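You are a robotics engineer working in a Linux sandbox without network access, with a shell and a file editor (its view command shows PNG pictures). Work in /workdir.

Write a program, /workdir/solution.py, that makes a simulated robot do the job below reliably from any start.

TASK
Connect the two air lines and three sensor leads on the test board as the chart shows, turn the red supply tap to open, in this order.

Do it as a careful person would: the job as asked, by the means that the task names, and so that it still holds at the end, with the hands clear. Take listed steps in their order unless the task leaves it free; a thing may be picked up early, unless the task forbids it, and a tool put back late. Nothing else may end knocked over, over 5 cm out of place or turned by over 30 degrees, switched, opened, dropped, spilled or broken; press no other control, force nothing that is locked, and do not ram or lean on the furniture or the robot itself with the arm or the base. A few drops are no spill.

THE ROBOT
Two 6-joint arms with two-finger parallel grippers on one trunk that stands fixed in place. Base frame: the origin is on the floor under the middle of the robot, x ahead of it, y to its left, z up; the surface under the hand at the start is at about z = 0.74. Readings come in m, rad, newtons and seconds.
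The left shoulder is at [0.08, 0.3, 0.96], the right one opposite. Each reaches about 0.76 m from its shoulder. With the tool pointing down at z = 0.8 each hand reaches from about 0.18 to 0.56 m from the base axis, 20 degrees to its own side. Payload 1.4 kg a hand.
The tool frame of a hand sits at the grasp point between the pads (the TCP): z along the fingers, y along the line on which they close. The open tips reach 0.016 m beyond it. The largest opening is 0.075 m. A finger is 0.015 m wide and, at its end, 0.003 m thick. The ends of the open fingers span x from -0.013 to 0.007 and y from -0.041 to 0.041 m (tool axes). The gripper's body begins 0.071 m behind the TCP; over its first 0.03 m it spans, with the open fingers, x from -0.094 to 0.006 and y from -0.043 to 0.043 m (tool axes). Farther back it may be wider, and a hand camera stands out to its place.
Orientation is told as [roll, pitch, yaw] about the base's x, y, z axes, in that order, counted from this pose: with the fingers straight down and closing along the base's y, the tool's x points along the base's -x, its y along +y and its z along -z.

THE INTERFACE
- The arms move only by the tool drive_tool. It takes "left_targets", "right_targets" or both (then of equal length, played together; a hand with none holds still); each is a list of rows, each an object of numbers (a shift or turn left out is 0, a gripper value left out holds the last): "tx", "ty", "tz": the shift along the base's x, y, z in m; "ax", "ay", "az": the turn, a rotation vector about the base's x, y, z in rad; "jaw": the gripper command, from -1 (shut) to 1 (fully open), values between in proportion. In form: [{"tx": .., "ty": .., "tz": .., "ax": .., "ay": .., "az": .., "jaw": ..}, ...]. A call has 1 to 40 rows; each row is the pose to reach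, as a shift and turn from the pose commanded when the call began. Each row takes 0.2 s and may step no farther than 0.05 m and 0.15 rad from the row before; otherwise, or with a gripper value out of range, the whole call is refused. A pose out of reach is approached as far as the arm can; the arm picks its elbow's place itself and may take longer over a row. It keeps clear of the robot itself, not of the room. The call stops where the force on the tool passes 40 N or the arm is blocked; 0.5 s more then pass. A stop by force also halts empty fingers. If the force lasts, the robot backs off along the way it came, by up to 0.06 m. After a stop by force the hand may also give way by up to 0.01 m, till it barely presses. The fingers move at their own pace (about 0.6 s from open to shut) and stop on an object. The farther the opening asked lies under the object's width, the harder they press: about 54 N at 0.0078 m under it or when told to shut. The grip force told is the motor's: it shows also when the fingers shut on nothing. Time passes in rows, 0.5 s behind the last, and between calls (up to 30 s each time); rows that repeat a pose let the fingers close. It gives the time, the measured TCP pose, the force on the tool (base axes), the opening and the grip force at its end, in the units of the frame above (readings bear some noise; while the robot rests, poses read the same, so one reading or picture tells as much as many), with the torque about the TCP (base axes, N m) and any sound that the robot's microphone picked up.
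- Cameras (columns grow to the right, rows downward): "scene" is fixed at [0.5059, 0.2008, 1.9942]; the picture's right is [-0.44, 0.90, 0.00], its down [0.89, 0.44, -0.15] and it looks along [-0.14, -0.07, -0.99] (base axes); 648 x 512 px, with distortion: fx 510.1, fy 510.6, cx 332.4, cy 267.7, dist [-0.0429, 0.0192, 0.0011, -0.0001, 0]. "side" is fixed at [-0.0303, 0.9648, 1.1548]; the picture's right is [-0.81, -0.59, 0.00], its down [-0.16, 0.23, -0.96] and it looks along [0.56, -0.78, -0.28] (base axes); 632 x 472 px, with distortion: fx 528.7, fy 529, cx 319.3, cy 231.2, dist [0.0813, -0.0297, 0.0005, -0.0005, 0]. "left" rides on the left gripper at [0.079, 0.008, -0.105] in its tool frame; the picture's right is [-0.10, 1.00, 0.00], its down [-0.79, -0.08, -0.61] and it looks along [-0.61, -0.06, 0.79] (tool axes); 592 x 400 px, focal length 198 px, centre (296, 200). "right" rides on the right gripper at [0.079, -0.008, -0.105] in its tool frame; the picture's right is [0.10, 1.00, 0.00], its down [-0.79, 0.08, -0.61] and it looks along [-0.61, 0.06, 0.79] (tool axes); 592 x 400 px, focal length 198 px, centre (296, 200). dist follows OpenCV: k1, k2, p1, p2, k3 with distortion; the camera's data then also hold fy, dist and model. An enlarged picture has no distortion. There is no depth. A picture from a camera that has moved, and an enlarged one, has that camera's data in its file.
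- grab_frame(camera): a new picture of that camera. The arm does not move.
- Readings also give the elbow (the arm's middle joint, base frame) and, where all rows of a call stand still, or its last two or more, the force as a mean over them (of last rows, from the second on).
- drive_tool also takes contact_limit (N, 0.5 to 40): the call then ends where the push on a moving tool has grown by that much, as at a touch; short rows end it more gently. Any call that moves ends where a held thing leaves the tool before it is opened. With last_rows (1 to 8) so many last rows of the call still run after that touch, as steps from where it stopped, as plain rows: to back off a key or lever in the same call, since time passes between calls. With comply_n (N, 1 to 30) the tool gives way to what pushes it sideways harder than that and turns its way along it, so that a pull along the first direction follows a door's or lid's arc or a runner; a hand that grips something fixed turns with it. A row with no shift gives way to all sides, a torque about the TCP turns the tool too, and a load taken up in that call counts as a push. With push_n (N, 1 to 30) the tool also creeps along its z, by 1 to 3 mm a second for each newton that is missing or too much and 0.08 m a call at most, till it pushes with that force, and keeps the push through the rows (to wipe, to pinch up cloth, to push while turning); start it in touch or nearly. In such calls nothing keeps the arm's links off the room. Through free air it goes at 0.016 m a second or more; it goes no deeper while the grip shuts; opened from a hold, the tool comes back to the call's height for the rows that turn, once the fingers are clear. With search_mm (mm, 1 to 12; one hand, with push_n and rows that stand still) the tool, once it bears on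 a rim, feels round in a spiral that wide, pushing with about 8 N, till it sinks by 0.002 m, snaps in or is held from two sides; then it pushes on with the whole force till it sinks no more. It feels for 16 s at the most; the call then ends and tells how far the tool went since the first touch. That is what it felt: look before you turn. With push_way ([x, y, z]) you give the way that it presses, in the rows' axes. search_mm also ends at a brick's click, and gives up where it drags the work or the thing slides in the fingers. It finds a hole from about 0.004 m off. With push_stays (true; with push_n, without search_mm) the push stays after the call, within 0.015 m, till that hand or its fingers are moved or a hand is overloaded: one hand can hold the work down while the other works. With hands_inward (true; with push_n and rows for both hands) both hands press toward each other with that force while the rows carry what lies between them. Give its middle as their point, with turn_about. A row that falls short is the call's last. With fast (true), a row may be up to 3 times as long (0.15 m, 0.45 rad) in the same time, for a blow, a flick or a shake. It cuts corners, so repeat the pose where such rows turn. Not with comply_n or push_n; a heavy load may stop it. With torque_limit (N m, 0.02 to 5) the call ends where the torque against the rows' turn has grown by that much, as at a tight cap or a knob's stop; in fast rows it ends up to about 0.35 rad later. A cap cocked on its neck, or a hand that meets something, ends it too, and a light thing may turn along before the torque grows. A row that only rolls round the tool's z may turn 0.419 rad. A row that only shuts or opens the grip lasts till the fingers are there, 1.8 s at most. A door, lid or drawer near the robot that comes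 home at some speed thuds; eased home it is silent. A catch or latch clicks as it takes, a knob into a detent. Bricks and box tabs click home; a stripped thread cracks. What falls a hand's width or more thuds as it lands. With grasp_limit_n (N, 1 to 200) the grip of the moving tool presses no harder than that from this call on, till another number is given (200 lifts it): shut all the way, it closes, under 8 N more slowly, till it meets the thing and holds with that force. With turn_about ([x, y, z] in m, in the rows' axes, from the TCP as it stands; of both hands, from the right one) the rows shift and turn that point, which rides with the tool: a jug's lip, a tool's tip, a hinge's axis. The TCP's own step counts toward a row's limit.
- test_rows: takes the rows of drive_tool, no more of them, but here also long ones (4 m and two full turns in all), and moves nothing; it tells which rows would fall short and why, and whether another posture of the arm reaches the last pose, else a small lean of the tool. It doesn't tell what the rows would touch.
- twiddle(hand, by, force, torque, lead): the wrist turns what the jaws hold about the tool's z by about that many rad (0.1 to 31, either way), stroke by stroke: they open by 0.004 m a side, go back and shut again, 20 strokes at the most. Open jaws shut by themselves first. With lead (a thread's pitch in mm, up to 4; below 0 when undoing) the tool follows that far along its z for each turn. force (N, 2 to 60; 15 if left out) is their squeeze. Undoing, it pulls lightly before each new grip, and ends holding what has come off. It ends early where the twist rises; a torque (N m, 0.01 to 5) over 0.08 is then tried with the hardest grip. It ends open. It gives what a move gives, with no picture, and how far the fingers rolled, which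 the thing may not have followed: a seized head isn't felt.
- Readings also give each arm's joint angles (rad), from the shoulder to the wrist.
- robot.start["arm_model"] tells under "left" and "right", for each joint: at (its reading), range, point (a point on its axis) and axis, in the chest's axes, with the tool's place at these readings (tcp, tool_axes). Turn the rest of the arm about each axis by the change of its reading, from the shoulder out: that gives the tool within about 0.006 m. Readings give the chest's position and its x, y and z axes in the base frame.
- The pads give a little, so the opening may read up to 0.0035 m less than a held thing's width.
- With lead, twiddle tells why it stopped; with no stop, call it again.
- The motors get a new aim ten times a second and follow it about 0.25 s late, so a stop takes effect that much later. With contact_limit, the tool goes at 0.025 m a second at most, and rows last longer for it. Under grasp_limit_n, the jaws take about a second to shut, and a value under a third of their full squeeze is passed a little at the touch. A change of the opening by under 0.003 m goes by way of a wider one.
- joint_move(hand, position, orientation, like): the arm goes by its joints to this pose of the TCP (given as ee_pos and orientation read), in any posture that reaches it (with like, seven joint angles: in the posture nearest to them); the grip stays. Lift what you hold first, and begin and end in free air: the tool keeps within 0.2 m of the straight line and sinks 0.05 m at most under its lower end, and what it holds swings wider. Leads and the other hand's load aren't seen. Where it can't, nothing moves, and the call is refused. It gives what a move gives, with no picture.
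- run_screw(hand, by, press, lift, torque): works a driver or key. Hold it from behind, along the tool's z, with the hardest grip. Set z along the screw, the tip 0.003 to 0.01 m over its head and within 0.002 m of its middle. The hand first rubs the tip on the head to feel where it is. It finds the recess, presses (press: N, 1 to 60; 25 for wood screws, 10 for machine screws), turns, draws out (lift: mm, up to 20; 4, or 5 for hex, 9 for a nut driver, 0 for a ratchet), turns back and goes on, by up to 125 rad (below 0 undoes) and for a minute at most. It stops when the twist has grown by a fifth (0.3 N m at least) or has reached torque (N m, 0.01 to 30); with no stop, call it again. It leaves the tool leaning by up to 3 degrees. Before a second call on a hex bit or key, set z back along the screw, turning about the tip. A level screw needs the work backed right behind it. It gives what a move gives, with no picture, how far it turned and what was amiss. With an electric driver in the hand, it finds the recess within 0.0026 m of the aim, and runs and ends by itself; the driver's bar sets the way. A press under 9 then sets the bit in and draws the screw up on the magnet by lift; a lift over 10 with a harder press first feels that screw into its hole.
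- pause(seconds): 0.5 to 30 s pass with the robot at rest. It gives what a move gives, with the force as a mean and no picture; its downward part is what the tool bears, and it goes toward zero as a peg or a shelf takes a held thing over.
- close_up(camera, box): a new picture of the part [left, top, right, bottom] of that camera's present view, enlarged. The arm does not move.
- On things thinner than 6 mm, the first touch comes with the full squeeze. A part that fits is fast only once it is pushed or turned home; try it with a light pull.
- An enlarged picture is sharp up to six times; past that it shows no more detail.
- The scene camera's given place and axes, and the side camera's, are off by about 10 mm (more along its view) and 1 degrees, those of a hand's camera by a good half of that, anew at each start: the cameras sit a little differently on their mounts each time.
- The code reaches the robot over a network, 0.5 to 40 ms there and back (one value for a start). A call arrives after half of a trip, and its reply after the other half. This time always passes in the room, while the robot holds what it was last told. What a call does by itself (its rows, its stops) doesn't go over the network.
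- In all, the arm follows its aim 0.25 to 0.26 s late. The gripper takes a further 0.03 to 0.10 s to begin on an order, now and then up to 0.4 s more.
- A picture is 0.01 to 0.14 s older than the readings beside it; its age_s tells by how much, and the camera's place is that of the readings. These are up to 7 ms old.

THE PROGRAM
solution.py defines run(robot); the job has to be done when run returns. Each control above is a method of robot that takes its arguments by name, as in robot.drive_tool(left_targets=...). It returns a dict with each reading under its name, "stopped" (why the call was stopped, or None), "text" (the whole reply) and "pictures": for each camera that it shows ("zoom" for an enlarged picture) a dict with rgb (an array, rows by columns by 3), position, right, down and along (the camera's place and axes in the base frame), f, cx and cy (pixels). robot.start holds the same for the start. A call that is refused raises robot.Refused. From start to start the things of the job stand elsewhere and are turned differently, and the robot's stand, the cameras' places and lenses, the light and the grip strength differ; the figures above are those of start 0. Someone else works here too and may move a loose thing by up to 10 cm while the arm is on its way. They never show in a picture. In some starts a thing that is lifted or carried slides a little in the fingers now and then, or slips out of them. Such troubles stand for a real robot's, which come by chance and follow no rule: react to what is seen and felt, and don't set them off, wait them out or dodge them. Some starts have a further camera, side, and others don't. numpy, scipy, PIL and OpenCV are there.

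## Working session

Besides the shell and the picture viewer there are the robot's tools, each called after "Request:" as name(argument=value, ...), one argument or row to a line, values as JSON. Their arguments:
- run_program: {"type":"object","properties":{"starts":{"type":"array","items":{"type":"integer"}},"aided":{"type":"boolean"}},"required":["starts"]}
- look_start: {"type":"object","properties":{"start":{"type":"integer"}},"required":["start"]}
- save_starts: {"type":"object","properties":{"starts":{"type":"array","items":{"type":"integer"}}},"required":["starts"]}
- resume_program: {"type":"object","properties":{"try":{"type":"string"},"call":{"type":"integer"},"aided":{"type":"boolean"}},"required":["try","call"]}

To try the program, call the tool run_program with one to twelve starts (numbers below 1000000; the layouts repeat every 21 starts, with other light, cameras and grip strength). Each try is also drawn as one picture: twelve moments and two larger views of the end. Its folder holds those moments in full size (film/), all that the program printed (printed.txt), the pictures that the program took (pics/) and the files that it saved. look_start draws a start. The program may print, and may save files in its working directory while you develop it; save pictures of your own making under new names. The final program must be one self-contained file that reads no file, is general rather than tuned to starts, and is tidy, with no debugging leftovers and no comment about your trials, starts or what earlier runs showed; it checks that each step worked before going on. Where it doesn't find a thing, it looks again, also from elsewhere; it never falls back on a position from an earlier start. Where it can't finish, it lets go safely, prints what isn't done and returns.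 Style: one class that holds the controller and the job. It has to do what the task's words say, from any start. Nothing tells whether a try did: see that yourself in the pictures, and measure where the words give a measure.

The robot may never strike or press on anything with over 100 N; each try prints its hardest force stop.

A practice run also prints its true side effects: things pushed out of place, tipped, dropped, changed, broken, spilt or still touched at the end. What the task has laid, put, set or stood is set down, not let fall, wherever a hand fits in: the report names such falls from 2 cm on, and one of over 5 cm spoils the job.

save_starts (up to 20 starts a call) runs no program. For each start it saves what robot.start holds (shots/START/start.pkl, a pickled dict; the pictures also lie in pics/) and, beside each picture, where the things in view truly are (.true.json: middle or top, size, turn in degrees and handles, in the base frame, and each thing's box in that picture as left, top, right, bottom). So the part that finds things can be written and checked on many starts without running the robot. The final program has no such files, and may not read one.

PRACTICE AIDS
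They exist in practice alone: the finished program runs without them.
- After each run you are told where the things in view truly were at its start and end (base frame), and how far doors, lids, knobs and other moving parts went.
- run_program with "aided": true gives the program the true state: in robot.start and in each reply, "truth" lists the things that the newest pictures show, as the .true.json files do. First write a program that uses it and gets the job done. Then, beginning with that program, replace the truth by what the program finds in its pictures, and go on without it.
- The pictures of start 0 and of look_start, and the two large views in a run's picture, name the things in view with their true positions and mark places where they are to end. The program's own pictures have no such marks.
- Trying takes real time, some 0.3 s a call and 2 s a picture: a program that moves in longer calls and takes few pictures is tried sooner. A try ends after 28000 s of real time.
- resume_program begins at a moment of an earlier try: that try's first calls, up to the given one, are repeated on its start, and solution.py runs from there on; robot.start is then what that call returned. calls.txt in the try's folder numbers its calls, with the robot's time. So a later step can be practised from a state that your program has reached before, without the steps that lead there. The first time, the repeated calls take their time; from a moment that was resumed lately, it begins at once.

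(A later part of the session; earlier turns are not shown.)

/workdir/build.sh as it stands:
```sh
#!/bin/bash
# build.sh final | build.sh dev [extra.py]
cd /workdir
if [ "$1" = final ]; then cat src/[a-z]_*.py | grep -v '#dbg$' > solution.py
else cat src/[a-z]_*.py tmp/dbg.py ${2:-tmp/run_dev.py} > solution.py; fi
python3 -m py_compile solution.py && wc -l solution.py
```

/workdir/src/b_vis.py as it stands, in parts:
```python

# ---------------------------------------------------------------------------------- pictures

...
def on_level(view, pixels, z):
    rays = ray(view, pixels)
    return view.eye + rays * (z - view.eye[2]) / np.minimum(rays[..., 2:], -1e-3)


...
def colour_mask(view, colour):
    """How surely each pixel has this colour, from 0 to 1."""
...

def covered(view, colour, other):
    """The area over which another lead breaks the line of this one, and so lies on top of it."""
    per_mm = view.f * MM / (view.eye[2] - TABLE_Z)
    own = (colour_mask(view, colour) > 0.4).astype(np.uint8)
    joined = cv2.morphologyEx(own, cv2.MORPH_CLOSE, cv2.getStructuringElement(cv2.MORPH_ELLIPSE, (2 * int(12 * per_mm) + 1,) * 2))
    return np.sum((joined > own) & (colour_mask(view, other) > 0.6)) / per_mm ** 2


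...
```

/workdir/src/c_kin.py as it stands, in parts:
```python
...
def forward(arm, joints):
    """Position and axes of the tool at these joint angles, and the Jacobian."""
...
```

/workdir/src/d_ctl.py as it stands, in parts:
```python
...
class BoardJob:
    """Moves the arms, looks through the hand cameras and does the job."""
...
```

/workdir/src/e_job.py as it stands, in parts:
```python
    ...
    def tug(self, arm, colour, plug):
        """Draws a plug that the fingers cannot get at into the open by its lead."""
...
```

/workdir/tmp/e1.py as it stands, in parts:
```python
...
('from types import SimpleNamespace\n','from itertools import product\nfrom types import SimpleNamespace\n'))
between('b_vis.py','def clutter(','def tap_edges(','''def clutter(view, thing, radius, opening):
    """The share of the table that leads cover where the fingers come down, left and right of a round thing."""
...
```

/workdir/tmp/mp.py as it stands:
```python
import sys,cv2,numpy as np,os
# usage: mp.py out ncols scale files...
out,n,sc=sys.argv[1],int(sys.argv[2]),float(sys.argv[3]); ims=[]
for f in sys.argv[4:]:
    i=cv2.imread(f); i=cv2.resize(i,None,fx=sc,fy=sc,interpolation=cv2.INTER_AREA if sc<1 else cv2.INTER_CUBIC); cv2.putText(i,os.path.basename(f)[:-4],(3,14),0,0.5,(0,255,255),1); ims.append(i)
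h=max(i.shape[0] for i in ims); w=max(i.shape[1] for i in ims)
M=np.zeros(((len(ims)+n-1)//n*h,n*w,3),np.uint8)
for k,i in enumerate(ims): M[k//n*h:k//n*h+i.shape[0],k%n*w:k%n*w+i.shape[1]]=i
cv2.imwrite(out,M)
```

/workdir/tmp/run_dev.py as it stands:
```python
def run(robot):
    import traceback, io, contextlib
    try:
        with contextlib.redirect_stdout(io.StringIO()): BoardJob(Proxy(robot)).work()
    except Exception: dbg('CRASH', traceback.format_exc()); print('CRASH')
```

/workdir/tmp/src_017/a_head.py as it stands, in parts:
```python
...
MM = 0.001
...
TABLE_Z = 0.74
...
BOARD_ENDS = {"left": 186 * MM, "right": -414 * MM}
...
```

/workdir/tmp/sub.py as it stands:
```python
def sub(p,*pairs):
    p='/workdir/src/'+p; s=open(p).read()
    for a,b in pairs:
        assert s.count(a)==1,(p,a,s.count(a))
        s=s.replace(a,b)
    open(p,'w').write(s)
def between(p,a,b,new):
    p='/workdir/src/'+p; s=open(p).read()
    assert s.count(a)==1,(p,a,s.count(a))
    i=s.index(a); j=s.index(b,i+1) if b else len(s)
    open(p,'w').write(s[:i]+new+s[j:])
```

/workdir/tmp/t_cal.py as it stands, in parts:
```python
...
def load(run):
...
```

```bash
cd /workdir && sed -n 1,270p src/e_job.py
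```

```text
    # ------------------------------------------------------------------------ loose plugs

    def loose_plugs(self, colour):
        """How many plugs of this lead are not home yet."""
        return sum(name not in self.seated for name in CHART[colour][1:])

    def is_seat(self, arm, view, colour, point, axis):
        """Whether something seen here is one of the plugs that are home."""
        seats = [self.seat(arm, name) for name in CHART[colour][1:] if name in self.seated]
        return any(off_sight(view, point, middle_of(seat)) < 14 * MM and axis @ seat.axis > 0.9 for seat in seats)

    def may_be_loose(self, arm, view, colour, point, axis):
        """Whether something seen here is neither a part of the board nor a plug that is home."""
        return (not self.is_seat(arm, view, colour, point, axis)
                and board_clearance(arm.board, np.linspace(view.eye, point, 80)) > -6 * MM)

    def beside_board(self, arm, ahead, out):
        """The place of a plug on the table, counted from the front corner at this arm's end of the board."""
        return np.array([arm.board[0][0] + ahead, arm.board[0][1] + BOARD_ENDS[arm.name] + arm.side * out, table_level(arm) + PLUG_RADIUS])

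    def sight_loose(self, arm, wide, colour, plugs):
        """Adds the loose plugs of this colour that show in a wide picture to the list, after a closer look."""
        floor = table_level(arm) + PLUG_RADIUS
        done = [middle_of(plug) for plug in plugs if plug.colour == colour]
        looks = 0
        for rear, axis in plug_spots(wide, colour, floor):
            spot = rear + 11 * MM * axis
            if looks == 3 or sum(plug.colour == colour for plug in plugs) >= self.loose_plugs(colour):
                break
            if any(off_sight(wide, spot, other) < 22 * MM for other in done) or not self.may_be_loose(arm, wide, colour, spot, axis):
                continue
            view = self.look(arm, spot, 4.5)
            done, looks = done + [spot], looks + 1
            for plug in find_plugs(view, colour, floor):
                known = any(other.colour == colour and off_sight(view, middle_of(plug), middle_of(other)) < 11 * MM for other in plugs)
                dbg('found', colour, plug.rear / MM, bearing(plug.axis) / DEG, plug.score, 'known' * known, 'not loose' * (not self.may_be_loose(arm, view, colour, middle_of(plug), plug.axis)), view=view, plug=plug, quiet=known)  #dbg
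                if plug.score > 0.62 and not known and self.may_be_loose(arm, view, colour, middle_of(plug), plug.axis):
                    plug.grip = plan_grip(arm, plug, self.seated)
                    plug.clutter = clutter(view, plug, PLUG_RADIUS, PICK_OPENING)
                    plugs.append(plug)
                    done.append(middle_of(plug))

    def survey(self, arm, colours):
        """Looks over the table for the loose plugs of these colours, the best one to take first."""
        correct_arm(arm)
        plugs, self.views = [], []
        for ahead, out in ((-65, 90), (120, 110), (-110, -110), (30, 220), (150, -40), (-160, 130), (-120, -300)):
            self.views.append(self.look_down(arm, self.beside_board(arm, ahead * MM, out * MM)))
            dbg('wide', view=self.views[-1], quiet=True)  #dbg
            for colour in colours:
                self.sight_loose(arm, self.views[-1], colour, plugs)
            if len(plugs) >= sum(map(self.loose_plugs, colours)):
                break
        areas = np.array([[sum(covered(view, colour, other) for view in self.views) for other in colours] for colour in colours])
        under = dict(zip(colours, np.sum((areas - areas.T) / (areas + areas.T + 20), 1)))
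        for plug in plugs:
            mates = [other for other in plugs if other.colour == plug.colour and other is not plug]
            outer = any(arm.side * (plug.rear[1] - mate.rear[1]) > 0 for mate in mates)
            plug.cost = ((plug.grip.cost if plug.grip else 200) + 300 * arm.side * plug.rear[1] + 200 * plug.rear[0] + 40 * under[plug.colour]
                         + 40 * (outer or not mates) + 25 * np.sum(plug.clutter > 0.1) ** 2 + 40 * (1 - plug.score) + 30 * self.tries_at(plug))
        dbg('plans', len(self.views), areas, [(p.colour, p.cost, p.clutter, p.grip and (p.grip.cost, np.array(p.grip.way) / DEG)) for p in plugs], 'truth', [tr(c) for c in colours])  #dbg
        return sorted(plugs, key=lambda plug: plug.cost)

    def tries_at(self, thing):
        """How often this plug or stretch of lead has been tried in vain where it lies."""
        return sum(colour == thing.colour and length(place - thing.rear) < 20 * MM for colour, place in self.failures)

    def sight_plug(self, arm, plug, zoom, within):
        """Sees a loose plug afresh from where the hand is now."""
        view = self.look(arm, middle_of(plug), zoom)
        near = [other for other in find_plugs(view, plug.colour, table_level(arm) + PLUG_RADIUS, plug)
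                if off_sight(view, other.rear, plug.rear) < within and other.axis @ plug.axis > 0.8
                and not self.is_seat(arm, view, plug.colour, middle_of(other), other.axis)]
        if not near:
            dbg('lost', tr(plug.colour), view=view, plug=plug)  #dbg
            raise Setback(f"the {plug.colour} plug is not where it was")
        plug = min(near, key=lambda other: off_sight(view, other.rear, plug.rear) - 10 * MM * other.score)
        plug.clutter = clutter(view, plug, PLUG_RADIUS, PICK_OPENING)
        dbg('sight', plug.rear / MM, bearing(plug.axis) / DEG, plug.axis[2] / DEG, plug.score, 'clutter', plug.clutter, view=view, plug=plug, quiet=zoom > 3)  #dbg
        return plug

    def hover(self, arm, plug):
        """Brings the open fingers over a plug and sees it from there."""
        position, axes = grip_pose(plug, *plug.grip.way)
        self.travel(arm, position + 45 * MM * Z, axes, PICK_OPENING)
        seen = self.sight_plug(arm, plug, 2.5, 35 * MM)
        seen.grip = plan_grip(arm, seen, self.seated)
        return seen

    def pick(self, arm, plug):
        """Closes in on a plug by sight and grips its barrel; a finger keeps close to it where something lies beside it."""
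        way = plug.grip.way
        left, right = np.where(plug.clutter > 0.1, 2 * MM, PICK_OPENING / 2 - PLUG_RADIUS)

        def pose(height):
            position, axes = grip_pose(plug, *way)
            return position + (left - right) / 2 * unit(np.cross(Z, plug.axis)) + height * Z, axes

        for _ in range(3):
            self.move(arm, pose(18 * MM), opening=2 * PLUG_RADIUS + left + right)
            plug = self.sight_plug(arm, plug, 4.0, 15 * MM)
            if abs((self.pose(arm)[0] - pose(0)[0]) @ np.cross(Z, plug.axis)) < min(left, right):
                break
        for _ in range(3):
            self.move(arm, pose(5 * MM), pose(0), pace=8 * MM, free=False)
            view = self.look(arm, middle_of(plug), 4.0)
            plug = refine_plug(view, plug.colour, plug.rear, plug.axis, table_level(arm) + PLUG_RADIUS, 1.5 * MM)
            if plug.score < 0.5:
                plug = self.sight_plug(arm, plug, 4.0, 15 * MM)
            miss = (self.pose(arm)[0] - pose(0)[0]) @ turn(bearing(plug.axis) * Z)
            dbg('grip miss', miss / MM, plug.axis[2] / DEG, plug.score, plug.rear[2] / MM, np.array(self.now[arm.name + '_wrist_force']), view=view, plug=plug)  #dbg
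            if np.all(np.abs(miss) < np.array([3.5, 4.5, 2.5]) * MM) or miss[2] > 10 * MM:
                break
        if length(miss * (1, 0.6, 1)) > 7 * MM:
            raise Setback(f"the fingers do not get round the {plug.colour} plug")
        self.take_hold(arm, plug, (10.5 * MM, 16.5 * MM), LEAD_LENGTH)
        arm.held.rear, arm.held.axis = arm.held.rear * (1, 0, 1), unit(arm.held.axis * (1, 0, 1))

    # ------------------------------------------------------------------------ loose leads

    def follow(self, arm, colour, start, angle, levels):
        """Stretches of a lead that lie free, each with its distance from the start, found by following the lead."""
        parts, first = [], 0
        for _ in range(4):
            view = self.look_down(arm, start + 60 * MM * heading(angle))
            path = trace_lead(view, colour, start, angle, levels[first:])
            dbg('trace', colour, first, len(path), path[-1] / MM, view=view, marks=path[::2])  #dbg
            for k in range(2, len(path) - 2):
                axis = heading(bearing(path[k + 2] - path[k - 2]))
                part = SimpleNamespace(colour=colour, rear=path[k] - 11 * MM * axis, axis=axis, along=(first + k) * LEAD_STEP)
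                centre_lead(view, part)
                part.clutter = clutter(view, part, LEAD_RADIUS + 1.5 * MM, PINCH_OPENING).max()
                if path[k, 0] > FRONT_LIMIT and part.score > 0.5:
                    parts.append(part)
            if len(path) < 6 or path[-1, 0] < FRONT_LIMIT or first + len(path) >= len(levels):
                break
            onward = path[-1] + np.outer(np.arange(1, 7), path[-1] - path[-2])
            if in_sight(view, project(view, onward)).all():
                break
            start, angle, first = path[-3], bearing(path[-1] - path[-4]), first + len(path) - 3
        return parts

    def choose_stretch(self, arm, colour, plug):
        """The stretch of a lead nearest its loose plug that can be gripped; an unseen plug is sought from the other end."""
        level = table_level(arm) + LEAD_RADIUS
        if plug:
            parts = self.follow(arm, colour, plug.rear - BOOT_LENGTH * plug.axis, bearing(-plug.axis), np.full(32, level))
            for part in parts:
                part.rear, part.axis, part.rest = part.rear + 22 * MM * part.axis, -part.axis, part.along + BOOT_LENGTH
        else:
            seat = self.seat(arm, next(name for name in CHART[colour][1:] if name in self.seated))
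            droop = np.cos(np.minimum(np.arange(0, LEAD_LENGTH, LEAD_STEP) / 0.17, 1) * np.pi / 2) ** 2
            parts = self.follow(arm, colour, seat.rear - BOOT_LENGTH * seat.axis, bearing(-seat.axis), level + droop * (seat.rear[2] - level))
            for part in parts:
                part.rest = LEAD_LENGTH - BOOT_LENGTH - part.along
        best = None
        for part in sorted(parts, key=lambda part: part.rest):
            part.cost = 0.5 * abs(part.rest - 25 * MM) / MM + 300 * part.clutter + 40 * (1 - part.score) + 25 * self.tries_at(part)
            if best is None or part.cost < best.cost:
                part.grip = plan_grip(arm, part, self.seated, PINCH_OPENING)
                if part.grip and (best is None or part.cost + part.grip.cost < best.cost):
                    part.cost, best = part.cost + part.grip.cost, part
        if best is None:
            raise Setback(f"the {colour} lead lies free nowhere near its plug")
        return best

    def tug(self, arm, colour, plug):
        """Draws a plug that the fingers cannot get at into the open by its lead."""
        part = self.choose_stretch(arm, colour, plug)
        dbg('===== TUG', colour, middle_of(part) / MM, bearing(part.axis) / DEG, 'rest', part.rest / MM, 'clutter', part.clutter, np.array(part.grip.way) / DEG, tr(colour))  #dbg
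        self.failures.append((colour, part.rear))
        for height in (45 * MM, 14 * MM):
            position, axes = grip_pose(part, *part.grip.way)
            self.travel(arm, position + height * Z, axes, PINCH_OPENING)
            view = self.look(arm, middle_of(part), 2.5)
            centre_lead(view, part)
            dbg('stretch', middle_of(part) / MM, bearing(part.axis) / DEG, part.score, view=view, marks=[part.rear, middle_of(part)])  #dbg
            if part.score < 0.45:
                raise Setback(f"the {colour} lead is not where it was")
        position, axes = grip_pose(part, *part.grip.way)
        self.move(arm, (position + 5 * MM * Z, axes), (position - 4 * MM * Z, axes), pace=8 * MM, free=False)
        dbg('pinch', (self.pose(arm)[0] - position) / MM, np.array(self.now[arm.name + '_wrist_force']), view=self.look(arm, middle_of(part), 2.5))  #dbg
        ahead = middle_of(part) + part.rest * (part.rest < 0.13) * part.axis + (PLUG_RADIUS - LEAD_RADIUS) * Z
        self.take_hold(arm, plug or SimpleNamespace(colour=colour, rear=ahead, axis=part.axis), (1.5 * MM, 10.5 * MM), LEAD_LENGTH - part.rest)
        self.lay_down(arm)
        self.release(arm)
        dbg('tugged', tr(colour))  #dbg

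    # ------------------------------------------------------------------------- held plugs

    def take_hold(self, arm, plug, widths, tether):
        """Shuts the fingers on a plug or its lead, which leaves this much of the lead behind them."""
        self.set_fingers(arm, 0.0)
        position, axes = self.pose(arm)
        arm.held = SimpleNamespace(colour=plug.colour, rear=axes.T @ (plug.rear - position), axis=axes.T @ plug.axis,
                                   widths=widths, tether=tether, taken=position)
        dbg('hold', self.width(arm) / MM, quiet=widths[0] > 0.01)  #dbg
        self.check_grip(arm)

    def check_grip(self, arm):
        if not arm.held.widths[0] < self.width(arm) < arm.held.widths[1]:
            dbg('width', self.width(arm) / MM, view=self.look(arm, self.pose(arm)[0], 2.0))  #dbg
            raise Setback(f"the fingers do not hold the {arm.held.colour} lead")

    def held_plug(self, arm):
        position, axes = self.pose(arm)
        return SimpleNamespace(colour=arm.held.colour, rear=position + axes @ arm.held.rear, axis=axes @ arm.held.axis)

    def measure_held(self, arm):
        """Measures how the plug lies in the fingers."""
        position, axes = self.pose(arm)
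        plug = self.held_plug(arm)
        view = self.look(arm, plug.rear + 15 * MM * plug.axis, 6.0)
        fit = fit_held(view, plug.colour, plug.rear, plug.axis)
        dbg('held', axes.T @ (fit.rear - position) / MM, np.arctan2(*(axes.T @ fit.axis * [-1, 1, 1])[[2, 0]]) / DEG, 'was', arm.held.rear / MM, np.arctan2(arm.held.axis[2], -arm.held.axis[0]) / DEG, fit.score, fit.share, self.width(arm) / MM, view=view, plug=fit)  #dbg
        if fit.share < 0.45:
            raise Setback(f"the {plug.colour} plug sits badly in the fingers")
        arm.held.rear, arm.held.axis = axes.T @ (fit.rear - position), axes.T @ fit.axis

    def socket_pose(self, arm, name, tip, roll):
        """The tool's pose at which the held plug points into a socket, its tip at this place in the board's axes."""
        rear = self.socket(arm, name) + arm.board[1] @ (tip - plug_shape(arm.held.colour).tip * X)
        return holding_pose(arm.held, rear, arm.board[1] @ turn(roll * X))

    def socket_roll(self, arm, name):
        """The least roll about the plug at which the arm can work at this socket."""
        rolls = np.arange(-30, 31, 5) * DEG
        spares = [min(spare_reach(arm, *self.socket_pose(arm, name, depth * X, roll)) for depth in (-30 * MM, 15 * MM)) for roll in rolls]
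        dbg('spares', np.array(spares)) if spares[6] < 0.35 else 0  #dbg
        return rolls[np.argmax(np.minimum(spares, 0.35) - 0.2 * np.abs(rolls))]

    def tip_offset(self, arm, name):
        """Where the held plug's tip is from a socket, in the board's axes."""
        plug = self.held_plug(arm)
        return (plug.rear + plug_shape(plug.colour).tip * plug.axis - self.socket(arm, name)) @ arm.board[1]

    def carry(self, arm, goal, goal_axes):
        """Takes the held plug round the board's end and along its front to a pose.

        It goes backward close to the table, whose friction keeps the lead's other plug from rolling away.
        """
        position, axes = self.pose(arm)
        corner = self.beside_board(arm, -15 * MM, 60 * MM)
        plug = arm.held.rear + np.outer((0, 25 * MM, 50 * MM), arm.held.axis)
        points = np.vstack([hand_points(arm, 15 * MM), plug])
        low = [position + 7 * MM * Z]
        if position[0] > corner[0]:
            low.append(np.array([position[0], arm.side * max(arm.side * position[1], arm.side * corner[1]), low[0][2]]))
        if position[0] > goal[0] + 15 * MM:
            low.append(np.r_[goal[0] + 5 * MM, low[-1][1:]])
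        above = np.vstack([plug @ axes.T + height * Z for height in np.arange(0, 50, 12) * MM])
        while board_clearance(arm.board, low[-1] + above, self.seated) < 3 * MM and low[-1][0] > 0.22:
            low.append(low[-1] - 10 * MM * X)
        share = min(50 * MM / length((goal - low[-1])[:2]), 0.5)
        for lane, rise in product(goal[2] + np.array([0, 8, 16, 24, 36, 50, 65, 80]) * MM, (share, 0)):
            poses = [(np.r_[low[-1][:2] + rise * (goal - low[-1])[:2], lane], axes), (np.r_[goal[:2], lane], goal_axes)]
            path = [forward(arm, joints) for joints in plan_path(arm, posture(arm, low[-1], axes)[0], poses, 10 * MM)]
            clear = [board_clearance(arm.board, place + points @ turned.T, self.seated) for place, turned, _ in path]
            if np.all(clear >= np.minimum(clear[0] - 2 * MM + 2 * MM * np.arange(len(clear)), 8 * MM)):
                break
        dbg('lane', (lane - goal[2]) / MM, len(low), rise)  #dbg
        arrived = self.move(arm, *[(place, axes) for place in low], *poses, (goal, goal_axes), pace=LEAD_PACE)
        dbg('carried', tr(arm.held.colour))  #dbg
        self.check_grip(arm)
        if not arrived:
            raise Setback(f"the {arm.held.colour} lead is caught on something")

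    def line_up(self, arm, name, roll, aside):
        """Brings the plug's tip to the socket's mouth; only there does the camera judge its height well."""
```

```bash
cd /workdir && sed -n 270,540p src/e_job.py; cat tmp/sum.sh; cat tmp/sub.py; cat tmp/v.py
```

```text
        """Brings the plug's tip to the socket's mouth; only there does the camera judge its height well."""
        trim = np.zeros(3)
        for tries in range(9):
            position, axes = self.pose(arm)
            error = aside - self.tip_offset(arm, name)
            if tries and (error[0] < -3 * MM or (error[0] < 1.5 * MM and length(error[1:]) < (0.8 + 0.07 * tries) * MM)):
                return
            trim += 0.3 * np.clip(error, -2 * MM, 2 * MM) * (tries > 1)
            goal, goal_axes = self.socket_pose(arm, name, aside + trim - 6 * MM * X * (tries == 0), roll)
            if tries and length(turn_vector(goal_axes @ axes.T)) < 2 * DEG:
                off = np.abs(error) > 0.6 * MM
                off[0] = off[2] = error[0] > 1.5 * MM or off[2]
                goal, goal_axes = position + arm.board[1] @ ((error + trim) * off), axes
            self.move(arm, (goal, goal_axes), pace=8 * MM, free=tries == 0)
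            self.check_grip(arm)
            if tries in (0, 5):
                self.measure_held(arm)
            self.see_socket(arm, name)
            dbg('tip', self.tip_offset(arm, name) / MM, (self.held_plug(arm).axis @ arm.board[1])[1:] / DEG)  #dbg

    def press(self, arm, newtons, rows):
        """Pushes the held plug along the sockets' axis, or pulls it, with a force that has no sideways part."""
        joints = self.joints(arm)
        _, axes, jacobian = forward(arm, joints)
        way = arm.board[1][:, 0] * np.sign(newtons)
        torques = jacobian.T @ np.r_[way, np.cross(axes @ (arm.held.rear + 40 * MM * arm.held.axis), way)] * abs(newtons)
        lead = np.clip(np.linalg.solve(jacobian, np.r_[way, 0, 0, 0]), -1, 1) * arm.slack
        aim = joints + lead + torques / STIFFNESS
        self.drive(arm, list(np.linspace(arm.aim, aim, rows + 1)[1:]) + [aim])

    def push_home(self, arm, name):
        """Pushes a plug that has entered its socket till it latches; tells whether it did."""
        shape = plug_shape(arm.held.colour)
        self.sounds = ""
        for newtons in (12, 20, 27):
            self.press(arm, newtons, 3)
            self.check_grip(arm)
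            if "snap" in self.sounds:
                dbg('snap', newtons, tr(arm.held.colour))  #dbg
                self.press(arm, 0, 3)
                return True
            self.see_socket(arm, name)
            depth = self.tip_offset(arm, name)[0]
            dbg('pressed', newtons, self.tip_offset(arm, name) / MM, np.array(self.now[arm.name + '_wrist_force']), tr(arm.held.colour))  #dbg
            if depth < 3 * MM:
                break
        self.press(arm, 0, 3)
        if "snap" in self.sounds:
            return True
        if depth < shape.tip - shape.home - 3 * MM:
            return False
        before = self.pose(arm)[0]
        self.press(arm, -5, 3)
        gave = (before - self.pose(arm)[0]) @ arm.board[1][:, 0]
        self.press(arm, 0, 2)
        dbg('gave', gave / MM)  #dbg
        return gave < 3.5 * MM

    def withdraw(self, arm, name):
        """Draws the held plug straight back until its tip is clear of the board."""
        position, axes = self.pose(arm)
        back = max(self.tip_offset(arm, name)[0], 0) + 8 * MM
        self.move(arm, (position - back * arm.board[1][:, 0], axes), pace=6 * MM, free=False)

    def insert(self, arm, name):
        """Takes the held plug to its socket and latches it there."""
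        roll = self.socket_roll(arm, name)
        self.carry(arm, *self.socket_pose(arm, name, np.array([-28, 0, 10]) * MM, roll))
        self.see_socket(arm, name, 20 * MM)
        for aside, above in ((0, 0), (0, 0.9), (0, -0.9), (0.8, 2), (-0.8, -2), (1.5, 0), (-1.5, 0)):
            self.line_up(arm, name, roll, np.array([0, aside, above]) * MM)
            if self.push_home(arm, name):
                return
            self.withdraw(arm, name)
        raise Setback(f"the {arm.held.colour} plug did not latch in {name}")

    def release(self, arm):
        """Opens the fingers and lifts them off."""
        self.set_fingers(arm, max(28 * MM, self.width(arm)))
        arm.held = None
        position, axes = self.pose(arm)
        self.move(arm, (position + np.array([-8, 0, 28]) * MM, axes), pace=12 * MM)

    def resting_pose(self, arm):
        """The tool's pose that puts the held plug on open table, turned toward the board, as far as its lead allows."""
        plug, places = self.held_plug(arm), []
        seats = [self.seat(arm, name) for name in CHART[plug.colour][1:] if name in self.seated]
        for ahead, out in product((-70, -100, -130), range(-330, 151, 30)):
            spot = SimpleNamespace(colour=plug.colour, rear=self.beside_board(arm, ahead * MM, out * MM), axis=X)
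            crowd = max([clutter(view, spot, 0, 50 * MM).mean() for view in self.views], default=0)
            cost = 0.25 * abs(out - 60) + 0.2 * abs(ahead + 80) + 400 * crowd + 100 * length(spot.rear - plug.rear) + 40 * self.tries_at(spot)
            places += [(cost + (0.5 * abs(angle) + 0.2 * abs(wrap(angle - bearing(plug.axis)))) / DEG, angle, spot.rear)
                       for angle in np.arange(-165, 181, 15) * DEG]
        points = np.vstack([hand_points(arm, PICK_OPENING), arm.held.rear + np.outer((0, 25 * MM, 55 * MM), arm.held.axis)])
        for _, angle, rear in sorted(places, key=lambda place: place[0]):
            position, axes = holding_pose(arm.held, rear, turn(angle * Z))
            needs = [length(position - 40 * MM * heading(angle) - seat.rear + 40 * MM * seat.axis) + 85 * MM for seat in seats]
            if (position[0] > FRONT_LIMIT + 20 * MM and max(needs, default=0) < arm.held.tether and spare_reach(arm, position, axes) > 0.02
                    and all(board_clearance(arm.board, position + lift * Z + points @ axes.T, self.seated) > 10 * MM for lift in (0, 35 * MM))):
                dbg('rest', rear / MM, angle / DEG)  #dbg
                return position, axes
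        raise Setback(f"there is no room for the {plug.colour} plug")

    def lay_down(self, arm):
        """Sets the held plug down where it can be gripped well."""
        position, axes = self.resting_pose(arm)
        self.carry(arm, position + 25 * MM * Z, axes)
        self.move(arm, (position - 2 * MM * Z, axes), pace=6 * MM, free=False)

    def let_go(self, arm):
        """Leaves the hand empty and off the work, setting down what it still holds."""
        if arm.held and self.width(arm) > arm.held.widths[0] and length(self.pose(arm)[0] - arm.held.taken) > 10 * MM:
            try:
                self.lay_down(arm)
            except Setback:
                position, axes = self.pose(arm)
                self.move(arm, (np.r_[position[:2], arm.held.taken[2]], axes), free=False, contact_limit=8)
        self.release(arm)

    # ---------------------------------------------------------------------------- the job

    def is_home(self, arm, name):
        """Whether the camera sees a socket's plug in it."""
        view = self.see_socket(arm, name)
        seat = self.seat(arm, name)
        fit = fit_plug(view, seat.colour, seat.rear, seat.axis, (6 * MM, 6 * MM, 6 * MM, 6 * DEG, 6 * DEG))
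        off = (fit.rear - seat.rear) @ arm.board[1]
        dbg('home', name, off / MM, fit.score, fit.share, view=view, plug=fit)  #dbg
        return fit.share > 0.45 and off[0] > -8 * MM and length(off[1:]) < 6 * MM

    def next_colours(self, arm):
        """The leads to go on with: one that is begun, unless it has failed far more often than the others."""
        fails = {colour: sum(failure[0] == colour for failure in self.failures) // 5
                 for colour in CHART if CHART[colour][0] == arm.name and self.loose_plugs(colour)}
        colours = [colour for colour in fails if fails[colour] == min(fails.values())]
        return [colour for colour in colours if self.loose_plugs(colour) == 1][:1] or colours

    def connect_next(self, arm):
        """Puts one more plug into its socket, or else brings one into the open."""
        colours = self.next_colours(arm)
        plugs = self.survey(arm, colours)
        if not plugs:
            self.failures += [(colour, np.zeros(3)) for colour in colours]
            if self.loose_plugs(colours[0]) == 2:
                raise Setback(f"no {colours[0]} plug is to be seen")
            return self.tug(arm, colours[0], None)
        plug, tries = plugs[0], self.tries_at(plugs[0])
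        self.failures.append((plug.colour, plug.rear))
        if plug.grip:
            plug = self.hover(arm, plug)
        if not plug.grip or tries % 3 == (0 if min(plug.clutter) > 0.1 else 2):
            return self.tug(arm, plug.colour, plug)
        names = [name for name in CHART[plug.colour][1:] if name not in self.seated]
        dbg('=====', plug.colour, names[0], plug.rear / MM, bearing(plug.axis) / DEG, plug.clutter)  #dbg
        self.pick(arm, plug)
        entered = [name for name in names if length(self.tip_offset(arm, name) - 5 * MM * X) < 12 * MM]
        if entered:
            self.see_socket(arm, entered[0])
            if not self.push_home(arm, entered[0]):
                self.withdraw(arm, entered[0])
                self.insert(arm, entered[0])
        elif plug.grip.direct:
            self.insert(arm, names[0])
        else:
            self.lay_down(arm)
            self.release(arm)
            return
        self.release(arm)
        self.seated.add((entered + names)[0])
        self.failures.pop()
        self.is_home(arm, (entered + names)[0])  #dbg

    def inspect(self, arm, names):
        """Looks at these sockets and strikes off those whose plug is not home."""
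        for name in names:
            self.travel(arm, self.socket(arm, name) + np.array([-45, 0, 60]) * MM, attitude(15 * DEG), 60 * MM)
            if not self.is_home(arm, name):
                self.seated.discard(name)

    def connect_leads(self, arm):
        """Takes one step toward having the leads on this arm's side connected; tells whether they are seen to be."""
        names = {name for name, colour in LEAD_OF.items() if CHART[colour][0] == arm.name}
        if arm.white is None:
            self.calibrate(arm)
        if arm.board is None:
            self.find_board(arm)
            self.study_board(arm)
        if not names <= self.seated:
            self.connect_next(arm)
            return False
        self.inspect(arm, sorted(names, key=SOCKETS.get))
        return names <= self.seated

    def sight_tap(self, arm, middle, angle):
        view = self.look(arm, middle, 3.0)
        fit = fit_tap(view, middle, angle)
        dbg('tap', fit.middle / MM, fit.angle / DEG, fit.share, [(t['centre'], t['now']) for t in DBG.truth or [] if 'tap' in t['name']], view=view, edges=fit.edges, good=fit.good)  #dbg
        if fit.share < 0.4:
            raise Setback("the tap is not to be seen")
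        return fit.middle, fit.angle

    def read_tap(self, arm, turned):
        """Where the tap's bar is and how far it has turned, looked for near this turn first."""
        self.travel(arm, arm.board[0] + np.array([15, 0, 100]) * MM, attitude(10 * DEG), FULL_OPENING)
        view = self.look(arm, arm.board[0] + arm.board[1] @ TAP_MIDDLE * 0.5, 1.8)
        self.see_board(arm, view, arm.board, np.zeros(3), 20 * MM)
        square = bearing(arm.board[1][:, 0])
        middle, angle = self.sight_tap(arm, arm.board[0] + arm.board[1] @ TAP_MIDDLE, square + turned)
        dbg('tap on board', (middle - arm.board[0]) @ arm.board[1] / MM, (angle - square) / DEG)  #dbg
        return middle, angle - square

    def open_tap(self, arm):
        """Turns the tap a quarter turn anticlockwise; tells whether it is seen to be open."""
        turned = 0.0
        for _ in range(3):
            middle, turned = self.read_tap(arm, turned)
            if turned > 85 * DEG:
                return True
            angle = bearing(arm.board[1][:, 0]) + turned
            position, axes = tap_pose(middle, angle)
            self.travel(arm, position + 25 * MM * Z, axes, 40 * MM)
            middle, angle = self.sight_tap(arm, middle, angle)
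            self.move(arm, tap_pose(middle, angle), pace=10 * MM)
            self.sight_tap(arm, middle, angle)  #dbg
            self.set_fingers(arm, 0.0)
            dbg('tap width', self.width(arm) / MM, self.pose(arm)[0] / MM)  #dbg
            position, axes = self.pose(arm)
            swings = [turn(share * (94 * DEG - turned) * Z) for share in np.linspace(0.1, 1, 10)]
            self.move(arm, *[(middle + swing @ (position - middle), swing @ axes) for swing in swings], pace=30 * MM, free=False)
            dbg('turned', turn_vector(self.pose(arm)[1] @ axes.T) / DEG, np.array(self.now[arm.name + '_torque']), np.array(self.now[arm.name + '_wrist_force']))  #dbg
            turned += turn_vector(self.pose(arm)[1] @ axes.T)[2]
            self.release(arm)
        return False

    def park(self, arm):
        self.travel(arm, np.array([0.33, arm.side * 0.45, 0.92]), attitude(0), FULL_OPENING)
        return True

    def persist(self, arm, step, tries):
        """Repeats a step till it tells of success, leaving the hand empty after each setback."""
        for _ in range(tries):
            try:
                if step(arm):
                    return True
            except (Setback, self.robot.Refused) as setback:
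                dbg('SETBACK', setback)  #dbg
                print(f"Setback: {setback}.")
                self.let_go(arm)
        return False

    def work(self):
        """Air lines, sensor leads, then the tap, which stays shut unless every plug is home."""
        left, right = self.arms["left"], self.arms["right"]
        for arm, plugs in ((left, 4), (right, 6)):
            self.persist(arm, self.connect_leads, plugs + SPARE_TRIES)
            self.persist(arm, self.park, 2)
            dbg('SEATED', sorted(self.seated))  #dbg
        opened = self.seated == set(SOCKETS) and self.persist(left, self.connect_leads, 4) and self.persist(left, self.open_tap, 3)
        self.persist(left, self.park, 2)
        dbg('TAP', opened)  #dbg
        for name in sorted(set(SOCKETS) - self.seated):
            print(f"Not done: the {LEAD_OF[name]} plug is not in socket {name}.")
        print("Done: all leads are connected and the tap is open." if opened else "Not done: the supply tap is not open.")
#!/bin/bash
for d in "$@"; do echo "== $d"; grep -v '^~' $d/log.txt | grep '=====\|SETBACK\|SEATED\|CRASH\|TAP\|gave\|left the tool\|force\|lane [1-9]' | cut -c1-150 | sed 's/^c\([0-9]*\) t[0-9]*/\1/' | tr '\n' ';' ; echo; echo -n "presses per plug: "; grep -v '^~' $d/log.txt | awk '/=====/{printf "%s ", n; n=0} / pressed 12/{n++} END{print n}'; done
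def sub(p,*pairs):
    p='/workdir/src/'+p; s=open(p).read()
    for a,b in pairs:
        assert s.count(a)==1,(p,a,s.count(a))
        s=s.replace(a,b)
    open(p,'w').write(s)
def between(p,a,b,new):
    p='/workdir/src/'+p; s=open(p).read()
    assert s.count(a)==1,(p,a,s.count(a))
    i=s.index(a); j=s.index(b,i+1) if b else len(s)
    open(p,'w').write(s[:i]+new+s[j:])
import pickle,sys,glob
for f in ['a_head','b_vis']: exec(compile(open(f'/workdir/src/{f}.py').read(),f,'exec'))
sys.path.insert(0,'/workdir/tmp')
from mont import mont
np.set_printoptions(precision=2,suppress=True,linewidth=200)
def rpose(r,h): return np.array(r[h+'_ee_pos']), Rotation.from_euler('xyz',r[h+'_orientation']).as_matrix()@TOOL_DOWN
def eview(e):
    h=e['k']['camera']; v=make_view(list(e['r']['pictures'].values())[0]); hide_hand(v,*rpose(e['last'],h),e['last'][h+'_width']); return v
def draw(v,edges,good=None,im=None,sc=1):
    if im is None:
        im=np.clip(v.rgb,0,255).astype('u1'); im[(v.hidden>0)&(cv2.erode(v.hidden,np.ones((3,3),'u1'))==0)]=(255,0,255); im=cv2.resize(im,None,fx=sc,fy=sc,interpolation=cv2.INTER_CUBIC)
    if edges is not None:
      for k,p in enumerate(project(v,edges[0])):
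        if np.abs(p).max()<3000: cv2.circle(im,tuple(np.round(((p+.5)*sc-.5)*8).astype(int)),7,(0,255,0) if good is None or good[k] else (255,0,0),-1,cv2.LINE_AA,3)
    return im
def dload(path):
    d=pickle.load(open(path,'rb')); v=SimpleNamespace(**d['view']); v.rgb=v.rgb.astype(np.float32); v.masks={}; d['v']=v; return d
```

```bash
cd /workdir && ls runs | tail -20; ls runs/017_start0 | grep wide | head; ls shots/0 shots/0/pics; python3 tmp/mp.py tmp/o.png 2 1.0 shots/0/pics/000_scene.png shots/4/pics/000_scene.png
```

```text
013_start17
013_start4
014_start1
014_start17
014_start4
015_start1
015_start17
016_start0
016_start1
016_start17
016_start2
016_start4
017_start0
017_start1
017_start4
018_start1
019_start1
020_start1
021_start1
022_start1
d010_wide.jpg
d013_wide.jpg
d027_wide.jpg
d038_wide.jpg
d040_wide.jpg
d041_wide.jpg
d058_wide.jpg
d061_wide.jpg
d064_wide.jpg
d067_wide.jpg
shots/0:
pics
start.pkl

shots/0/pics:
000_left.json
000_left.png
000_left.true.json
000_right.json
000_right.png
000_right.true.json
000_scene.json
000_scene.png
000_scene.true.json
000_side.json
000_side.png
000_side.true.json
```

View /workdir/tmp/o.png

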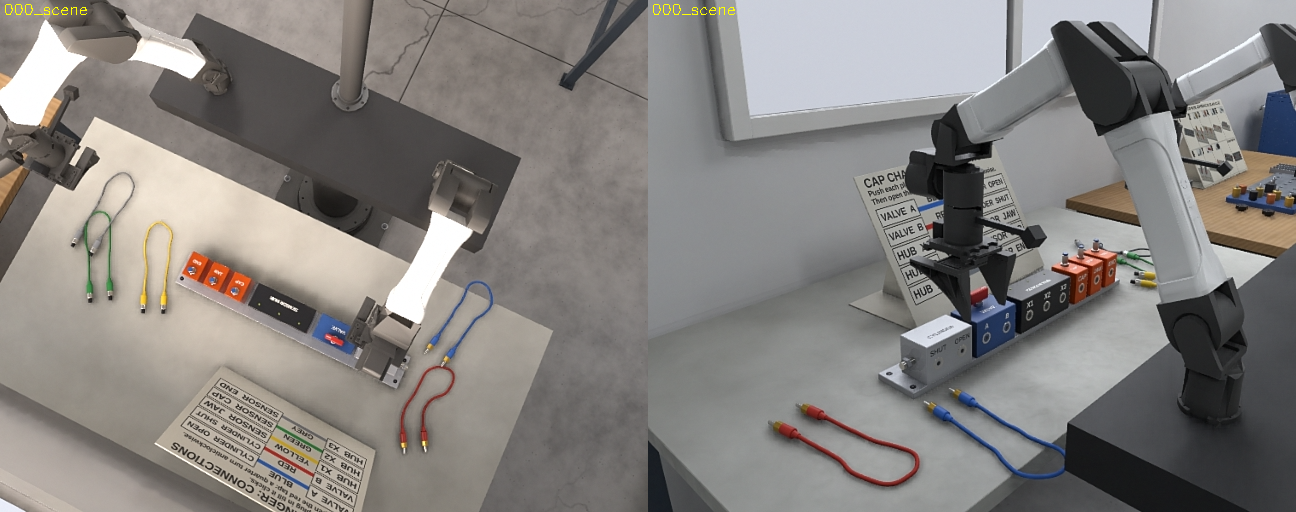

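```bash
cd /workdir && python3 - <<'E'
exec(open('tmp/sub.py').read())
between('b_vis.py','def covered(','# ----------------------------------------------------------------------------------'+'-'*5+' tap','''def covered(view, board, colour, other):
    """The area over which another lead breaks the line of this one beside the board, and so lies on top of it."""
    per_mm = view.f * MM / (view.eye[2] - TABLE_Z)
    own = (colour_mask(view, colour) > 0.4).astype(np.uint8)
    joined = cv2.morphologyEx(own, cv2.MORPH_CLOSE, cv2.getStructuringElement(cv2.MORPH_ELLIPSE, (2 * int(12 * per_mm) + 1,) * 2))
    pixels = np.argwhere((joined > own) & (colour_mask(view, other) > 0.6))[:, ::-1]
    places = (on_level(view, pixels, TABLE_Z) - board[0]) @ board[1]
    beside = (places[:, 0] < -20 * MM) | (places[:, 1] > BOARD_ENDS["left"] + 30 * MM) | (places[:, 1] < BOARD_ENDS["right"] - 30 * MM)
    return np.sum(beside & (np.linalg.norm(on_level(view, pixels, TABLE_Z) - view.eye, axis=1) < 0.38)) / per_mm ** 2


''')
sub('e_job.py',('covered(view, colour, other)','covered(view, arm.board, colour, other)'))
E
ls tmp/*.py | head -60; grep -n "tap$" src/b_vis.py; cat tmp/t_trace.py | head -30
```

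```text
tmp/an1.py
tmp/an2.py
tmp/an3.py
tmp/an4.py
tmp/an5.py
tmp/b_vis_old.py
tmp/ba.py
tmp/base.py
tmp/carries.py
tmp/dbg.py
tmp/e.py
tmp/e1.py
tmp/kin.py
tmp/mont.py
tmp/mp.py
tmp/raw.py
tmp/recon.py
tmp/run_dev.py
tmp/sub.py
tmp/t1.py
tmp/t2.py
tmp/t_b2.py
tmp/t_board.py
tmp/t_cal.py
tmp/t_cal2.py
tmp/t_cal3.py
tmp/t_cam.py
tmp/t_clut.py
tmp/t_dims.py
tmp/t_dims2.py
tmp/t_dyn.py
tmp/t_find.py
tmp/t_fr.py
tmp/t_free.py
tmp/t_hue.py
tmp/t_kin.py
tmp/t_kin2.py
tmp/t_lost.py
tmp/t_lost2.py
tmp/t_mask.py
tmp/t_noise.py
tmp/t_plug.py
tmp/t_reach.py
tmp/t_screw.py
tmp/t_stiff.py
tmp/t_stiff2.py
tmp/t_stiff3.py
tmp/t_surv.py
tmp/t_tap.py
tmp/t_tips.py
tmp/t_top.py
tmp/t_trace.py
tmp/t_tw.py
tmp/top.py
tmp/truth.py
tmp/v.py
tmp/x1.py
tmp/x_carry.py
tmp/x_dyn.py
tmp/x_id.py
487:# --------------------------------------------------------------------------------------- tap
import time
exec(open('/workdir/tmp/v.py').read())
ims=[]
def go(path,col,start,ang,seat):
    d=dload(path); v=d['v']; level=0.743
    n=84; droop=np.cos(np.minimum(np.arange(0,LEAD_LENGTH,LEAD_STEP)/0.17,1)*np.pi/2)**2
    t=time.time(); p=trace_lead(v,col,np.array(start)*MM,ang*DEG,level+droop*0.039*seat); print(path,len(p),p[-1]/MM,round(time.time()-t,2), {(a,b):round(covered(v,a,b)) for a in CHART for b in CHART if a!=b and covered(v,a,b)>3})
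    im=draw(v,None,sc=1)
    for q in project(v,p): cv2.circle(im,tuple(np.round(q).astype(int)),1,(0,255,255),-1)
    ims.append(im[...,::-1])
R='runs/017_start'
go(R+'0/d058.pkl','red',(412,189,782),180,1)
go(R+'1/d031.pkl','red',(410,139,782),180,1)
go(R+'4/d120.pkl','yellow',(430,-190,743),132,0)
go(R+'0/d091.pkl','grey',(515,-430,743),180,0)
go(R+'0/d177.pkl','grey',(408,24,782),180,1)
go(R+'1/d010.pkl','red',(472,494,743),207,0)
go(R+'4/d097.pkl','green',(500,-310,743),171,0)
go(R+'0/d096.pkl','green',(602,-364,743),211,0)
go(R+'1/d028.pkl','blue',(375,305,743),250,0)
cv2.imwrite('tmp/m.png',np.vstack([np.hstack(ims[i:i+3]) for i in range(0,9,3)]))
```

```bash
cd /workdir && cat > tmp/t_smoke.py <<'E'
import pickle,time,sys,os
os.makedirs('/tmp/smoke',exist_ok=True)
src=''.join(open(f'/workdir/src/{f}.py').read() for f in ['a_head','b_vis','c_kin','d_ctl','e_job'])
os.chdir('/tmp/smoke'); exec(compile(src+open('/workdir/tmp/dbg.py').read(),'all','exec')); os.chdir('/workdir')
def dbg(*a,**k): print(*a)
def dload(path):
    d=pickle.load(open(path,'rb')); v=SimpleNamespace(**d['view']); v.rgb=v.rgb.astype(np.float32); v.masks={}; d['v']=v; return d
start=pickle.load(open('shots/1/start.pkl','rb'))
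class J(BoardJob):
    def joints(s,arm): return getattr(arm,'q',None) if getattr(arm,'q',None) is not None else BoardJob.joints(s,arm)
    def width(s,arm): return s.w
    def drive(s,arm,aims,opening=None,**o):
        arm.q=aims[-1]; print('   drive',len(aims),np.round(forward(arm,aims[-1])[0]*1000)); 
        if opening is not None: s.w=max(opening,0.006)
        return True
    def look(s,arm,point=None,zoom=1): return s.v
j=J(SimpleNamespace(start=start)); j.w=0.07
arm=j.arms['left']; d=dload('runs/017_start1/d031.pkl'); j.v=d['v']; j.views=[j.v]
arm.board=(np.array([0.449,0.165,0.783]),np.eye(3)); j.seated={'A','OPEN','B'}
t=time.time()
try: j.tug(arm,'red',None)
except Setback as e: print(e)
print(time.time()-t)
for path,cols,b in (('runs/017_start1/d010.pkl',('blue','red'),0.165),('runs/017_start0/d096.pkl',('green','grey','yellow'),0.215),('runs/017_start4/d097.pkl',('green','grey','yellow'),0.165)):
    v=dload(path)['v']; print([[round(covered(v,(np.array([0.449,b,0.783]),np.eye(3)),a,c)) for c in cols] for a in cols])
E
python3 tmp/t_smoke.py
```

```text
   drive 14 [371. 129. 902.]
  short [ -8.5  -21.    16.   -19.    -0.43 -10.  ] miss [-2.46 -2.53 -2.95]
trace red 0 38 [258.   191.54 743.  ]
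===== TUG red [256.42 176.96 743.09] 87.51437930669927 rest 239.99999999999997 clutter 0.0 [14.   0.  57.3] []
   drive 19 [252. 184. 793.]
  short [  0.   -20.89 -15.92  18.9    0.     0.  ] miss [-4.73  2.93 -7.11]
stretch [256.42 176.96 743.09] 87.51437930669927 0.9682406
   drive 5 [251. 184. 763.]
  short [ -0.   -20.37 -15.62  18.47  -0.    -0.  ] miss [-5.52  3.42 -6.45]
stretch [256.42 176.96 743.09] 87.51437930669927 0.9682406
   drive 7 [251. 185. 745.]
pinch [-5.8   3.59 -9.96] [-0.8 -0.4 -1. ]
   drive 4 [322. 533. 881.]
hold 6.0
rest [319.  441.  747.5] -59.99999999999999
lane 0.0 1 0.10982124807644726
   drive 97 [434.  86. 889.]
carried []
   drive 8 [429.  94. 853.]
   drive 4 [323. 532. 880.]
   drive 6 [314. 536. 918.]
  short [  8.06  19.03  14.8  -18.01  -0.84   9.48] miss [-1.34  3.08 10.  ]
tugged []
1.5465202331542969
[[0, 4], [0, 0]]
[[0, 0, 0], [0, 0, 0], [0, 0, 0]]
[[0, 0, 0], [0, 0, 0], [20, 0, 0]]
```

```bash
cd /workdir && ./build.sh dev && cp -r src tmp/src_023
```

```text
1651 solution.py
```

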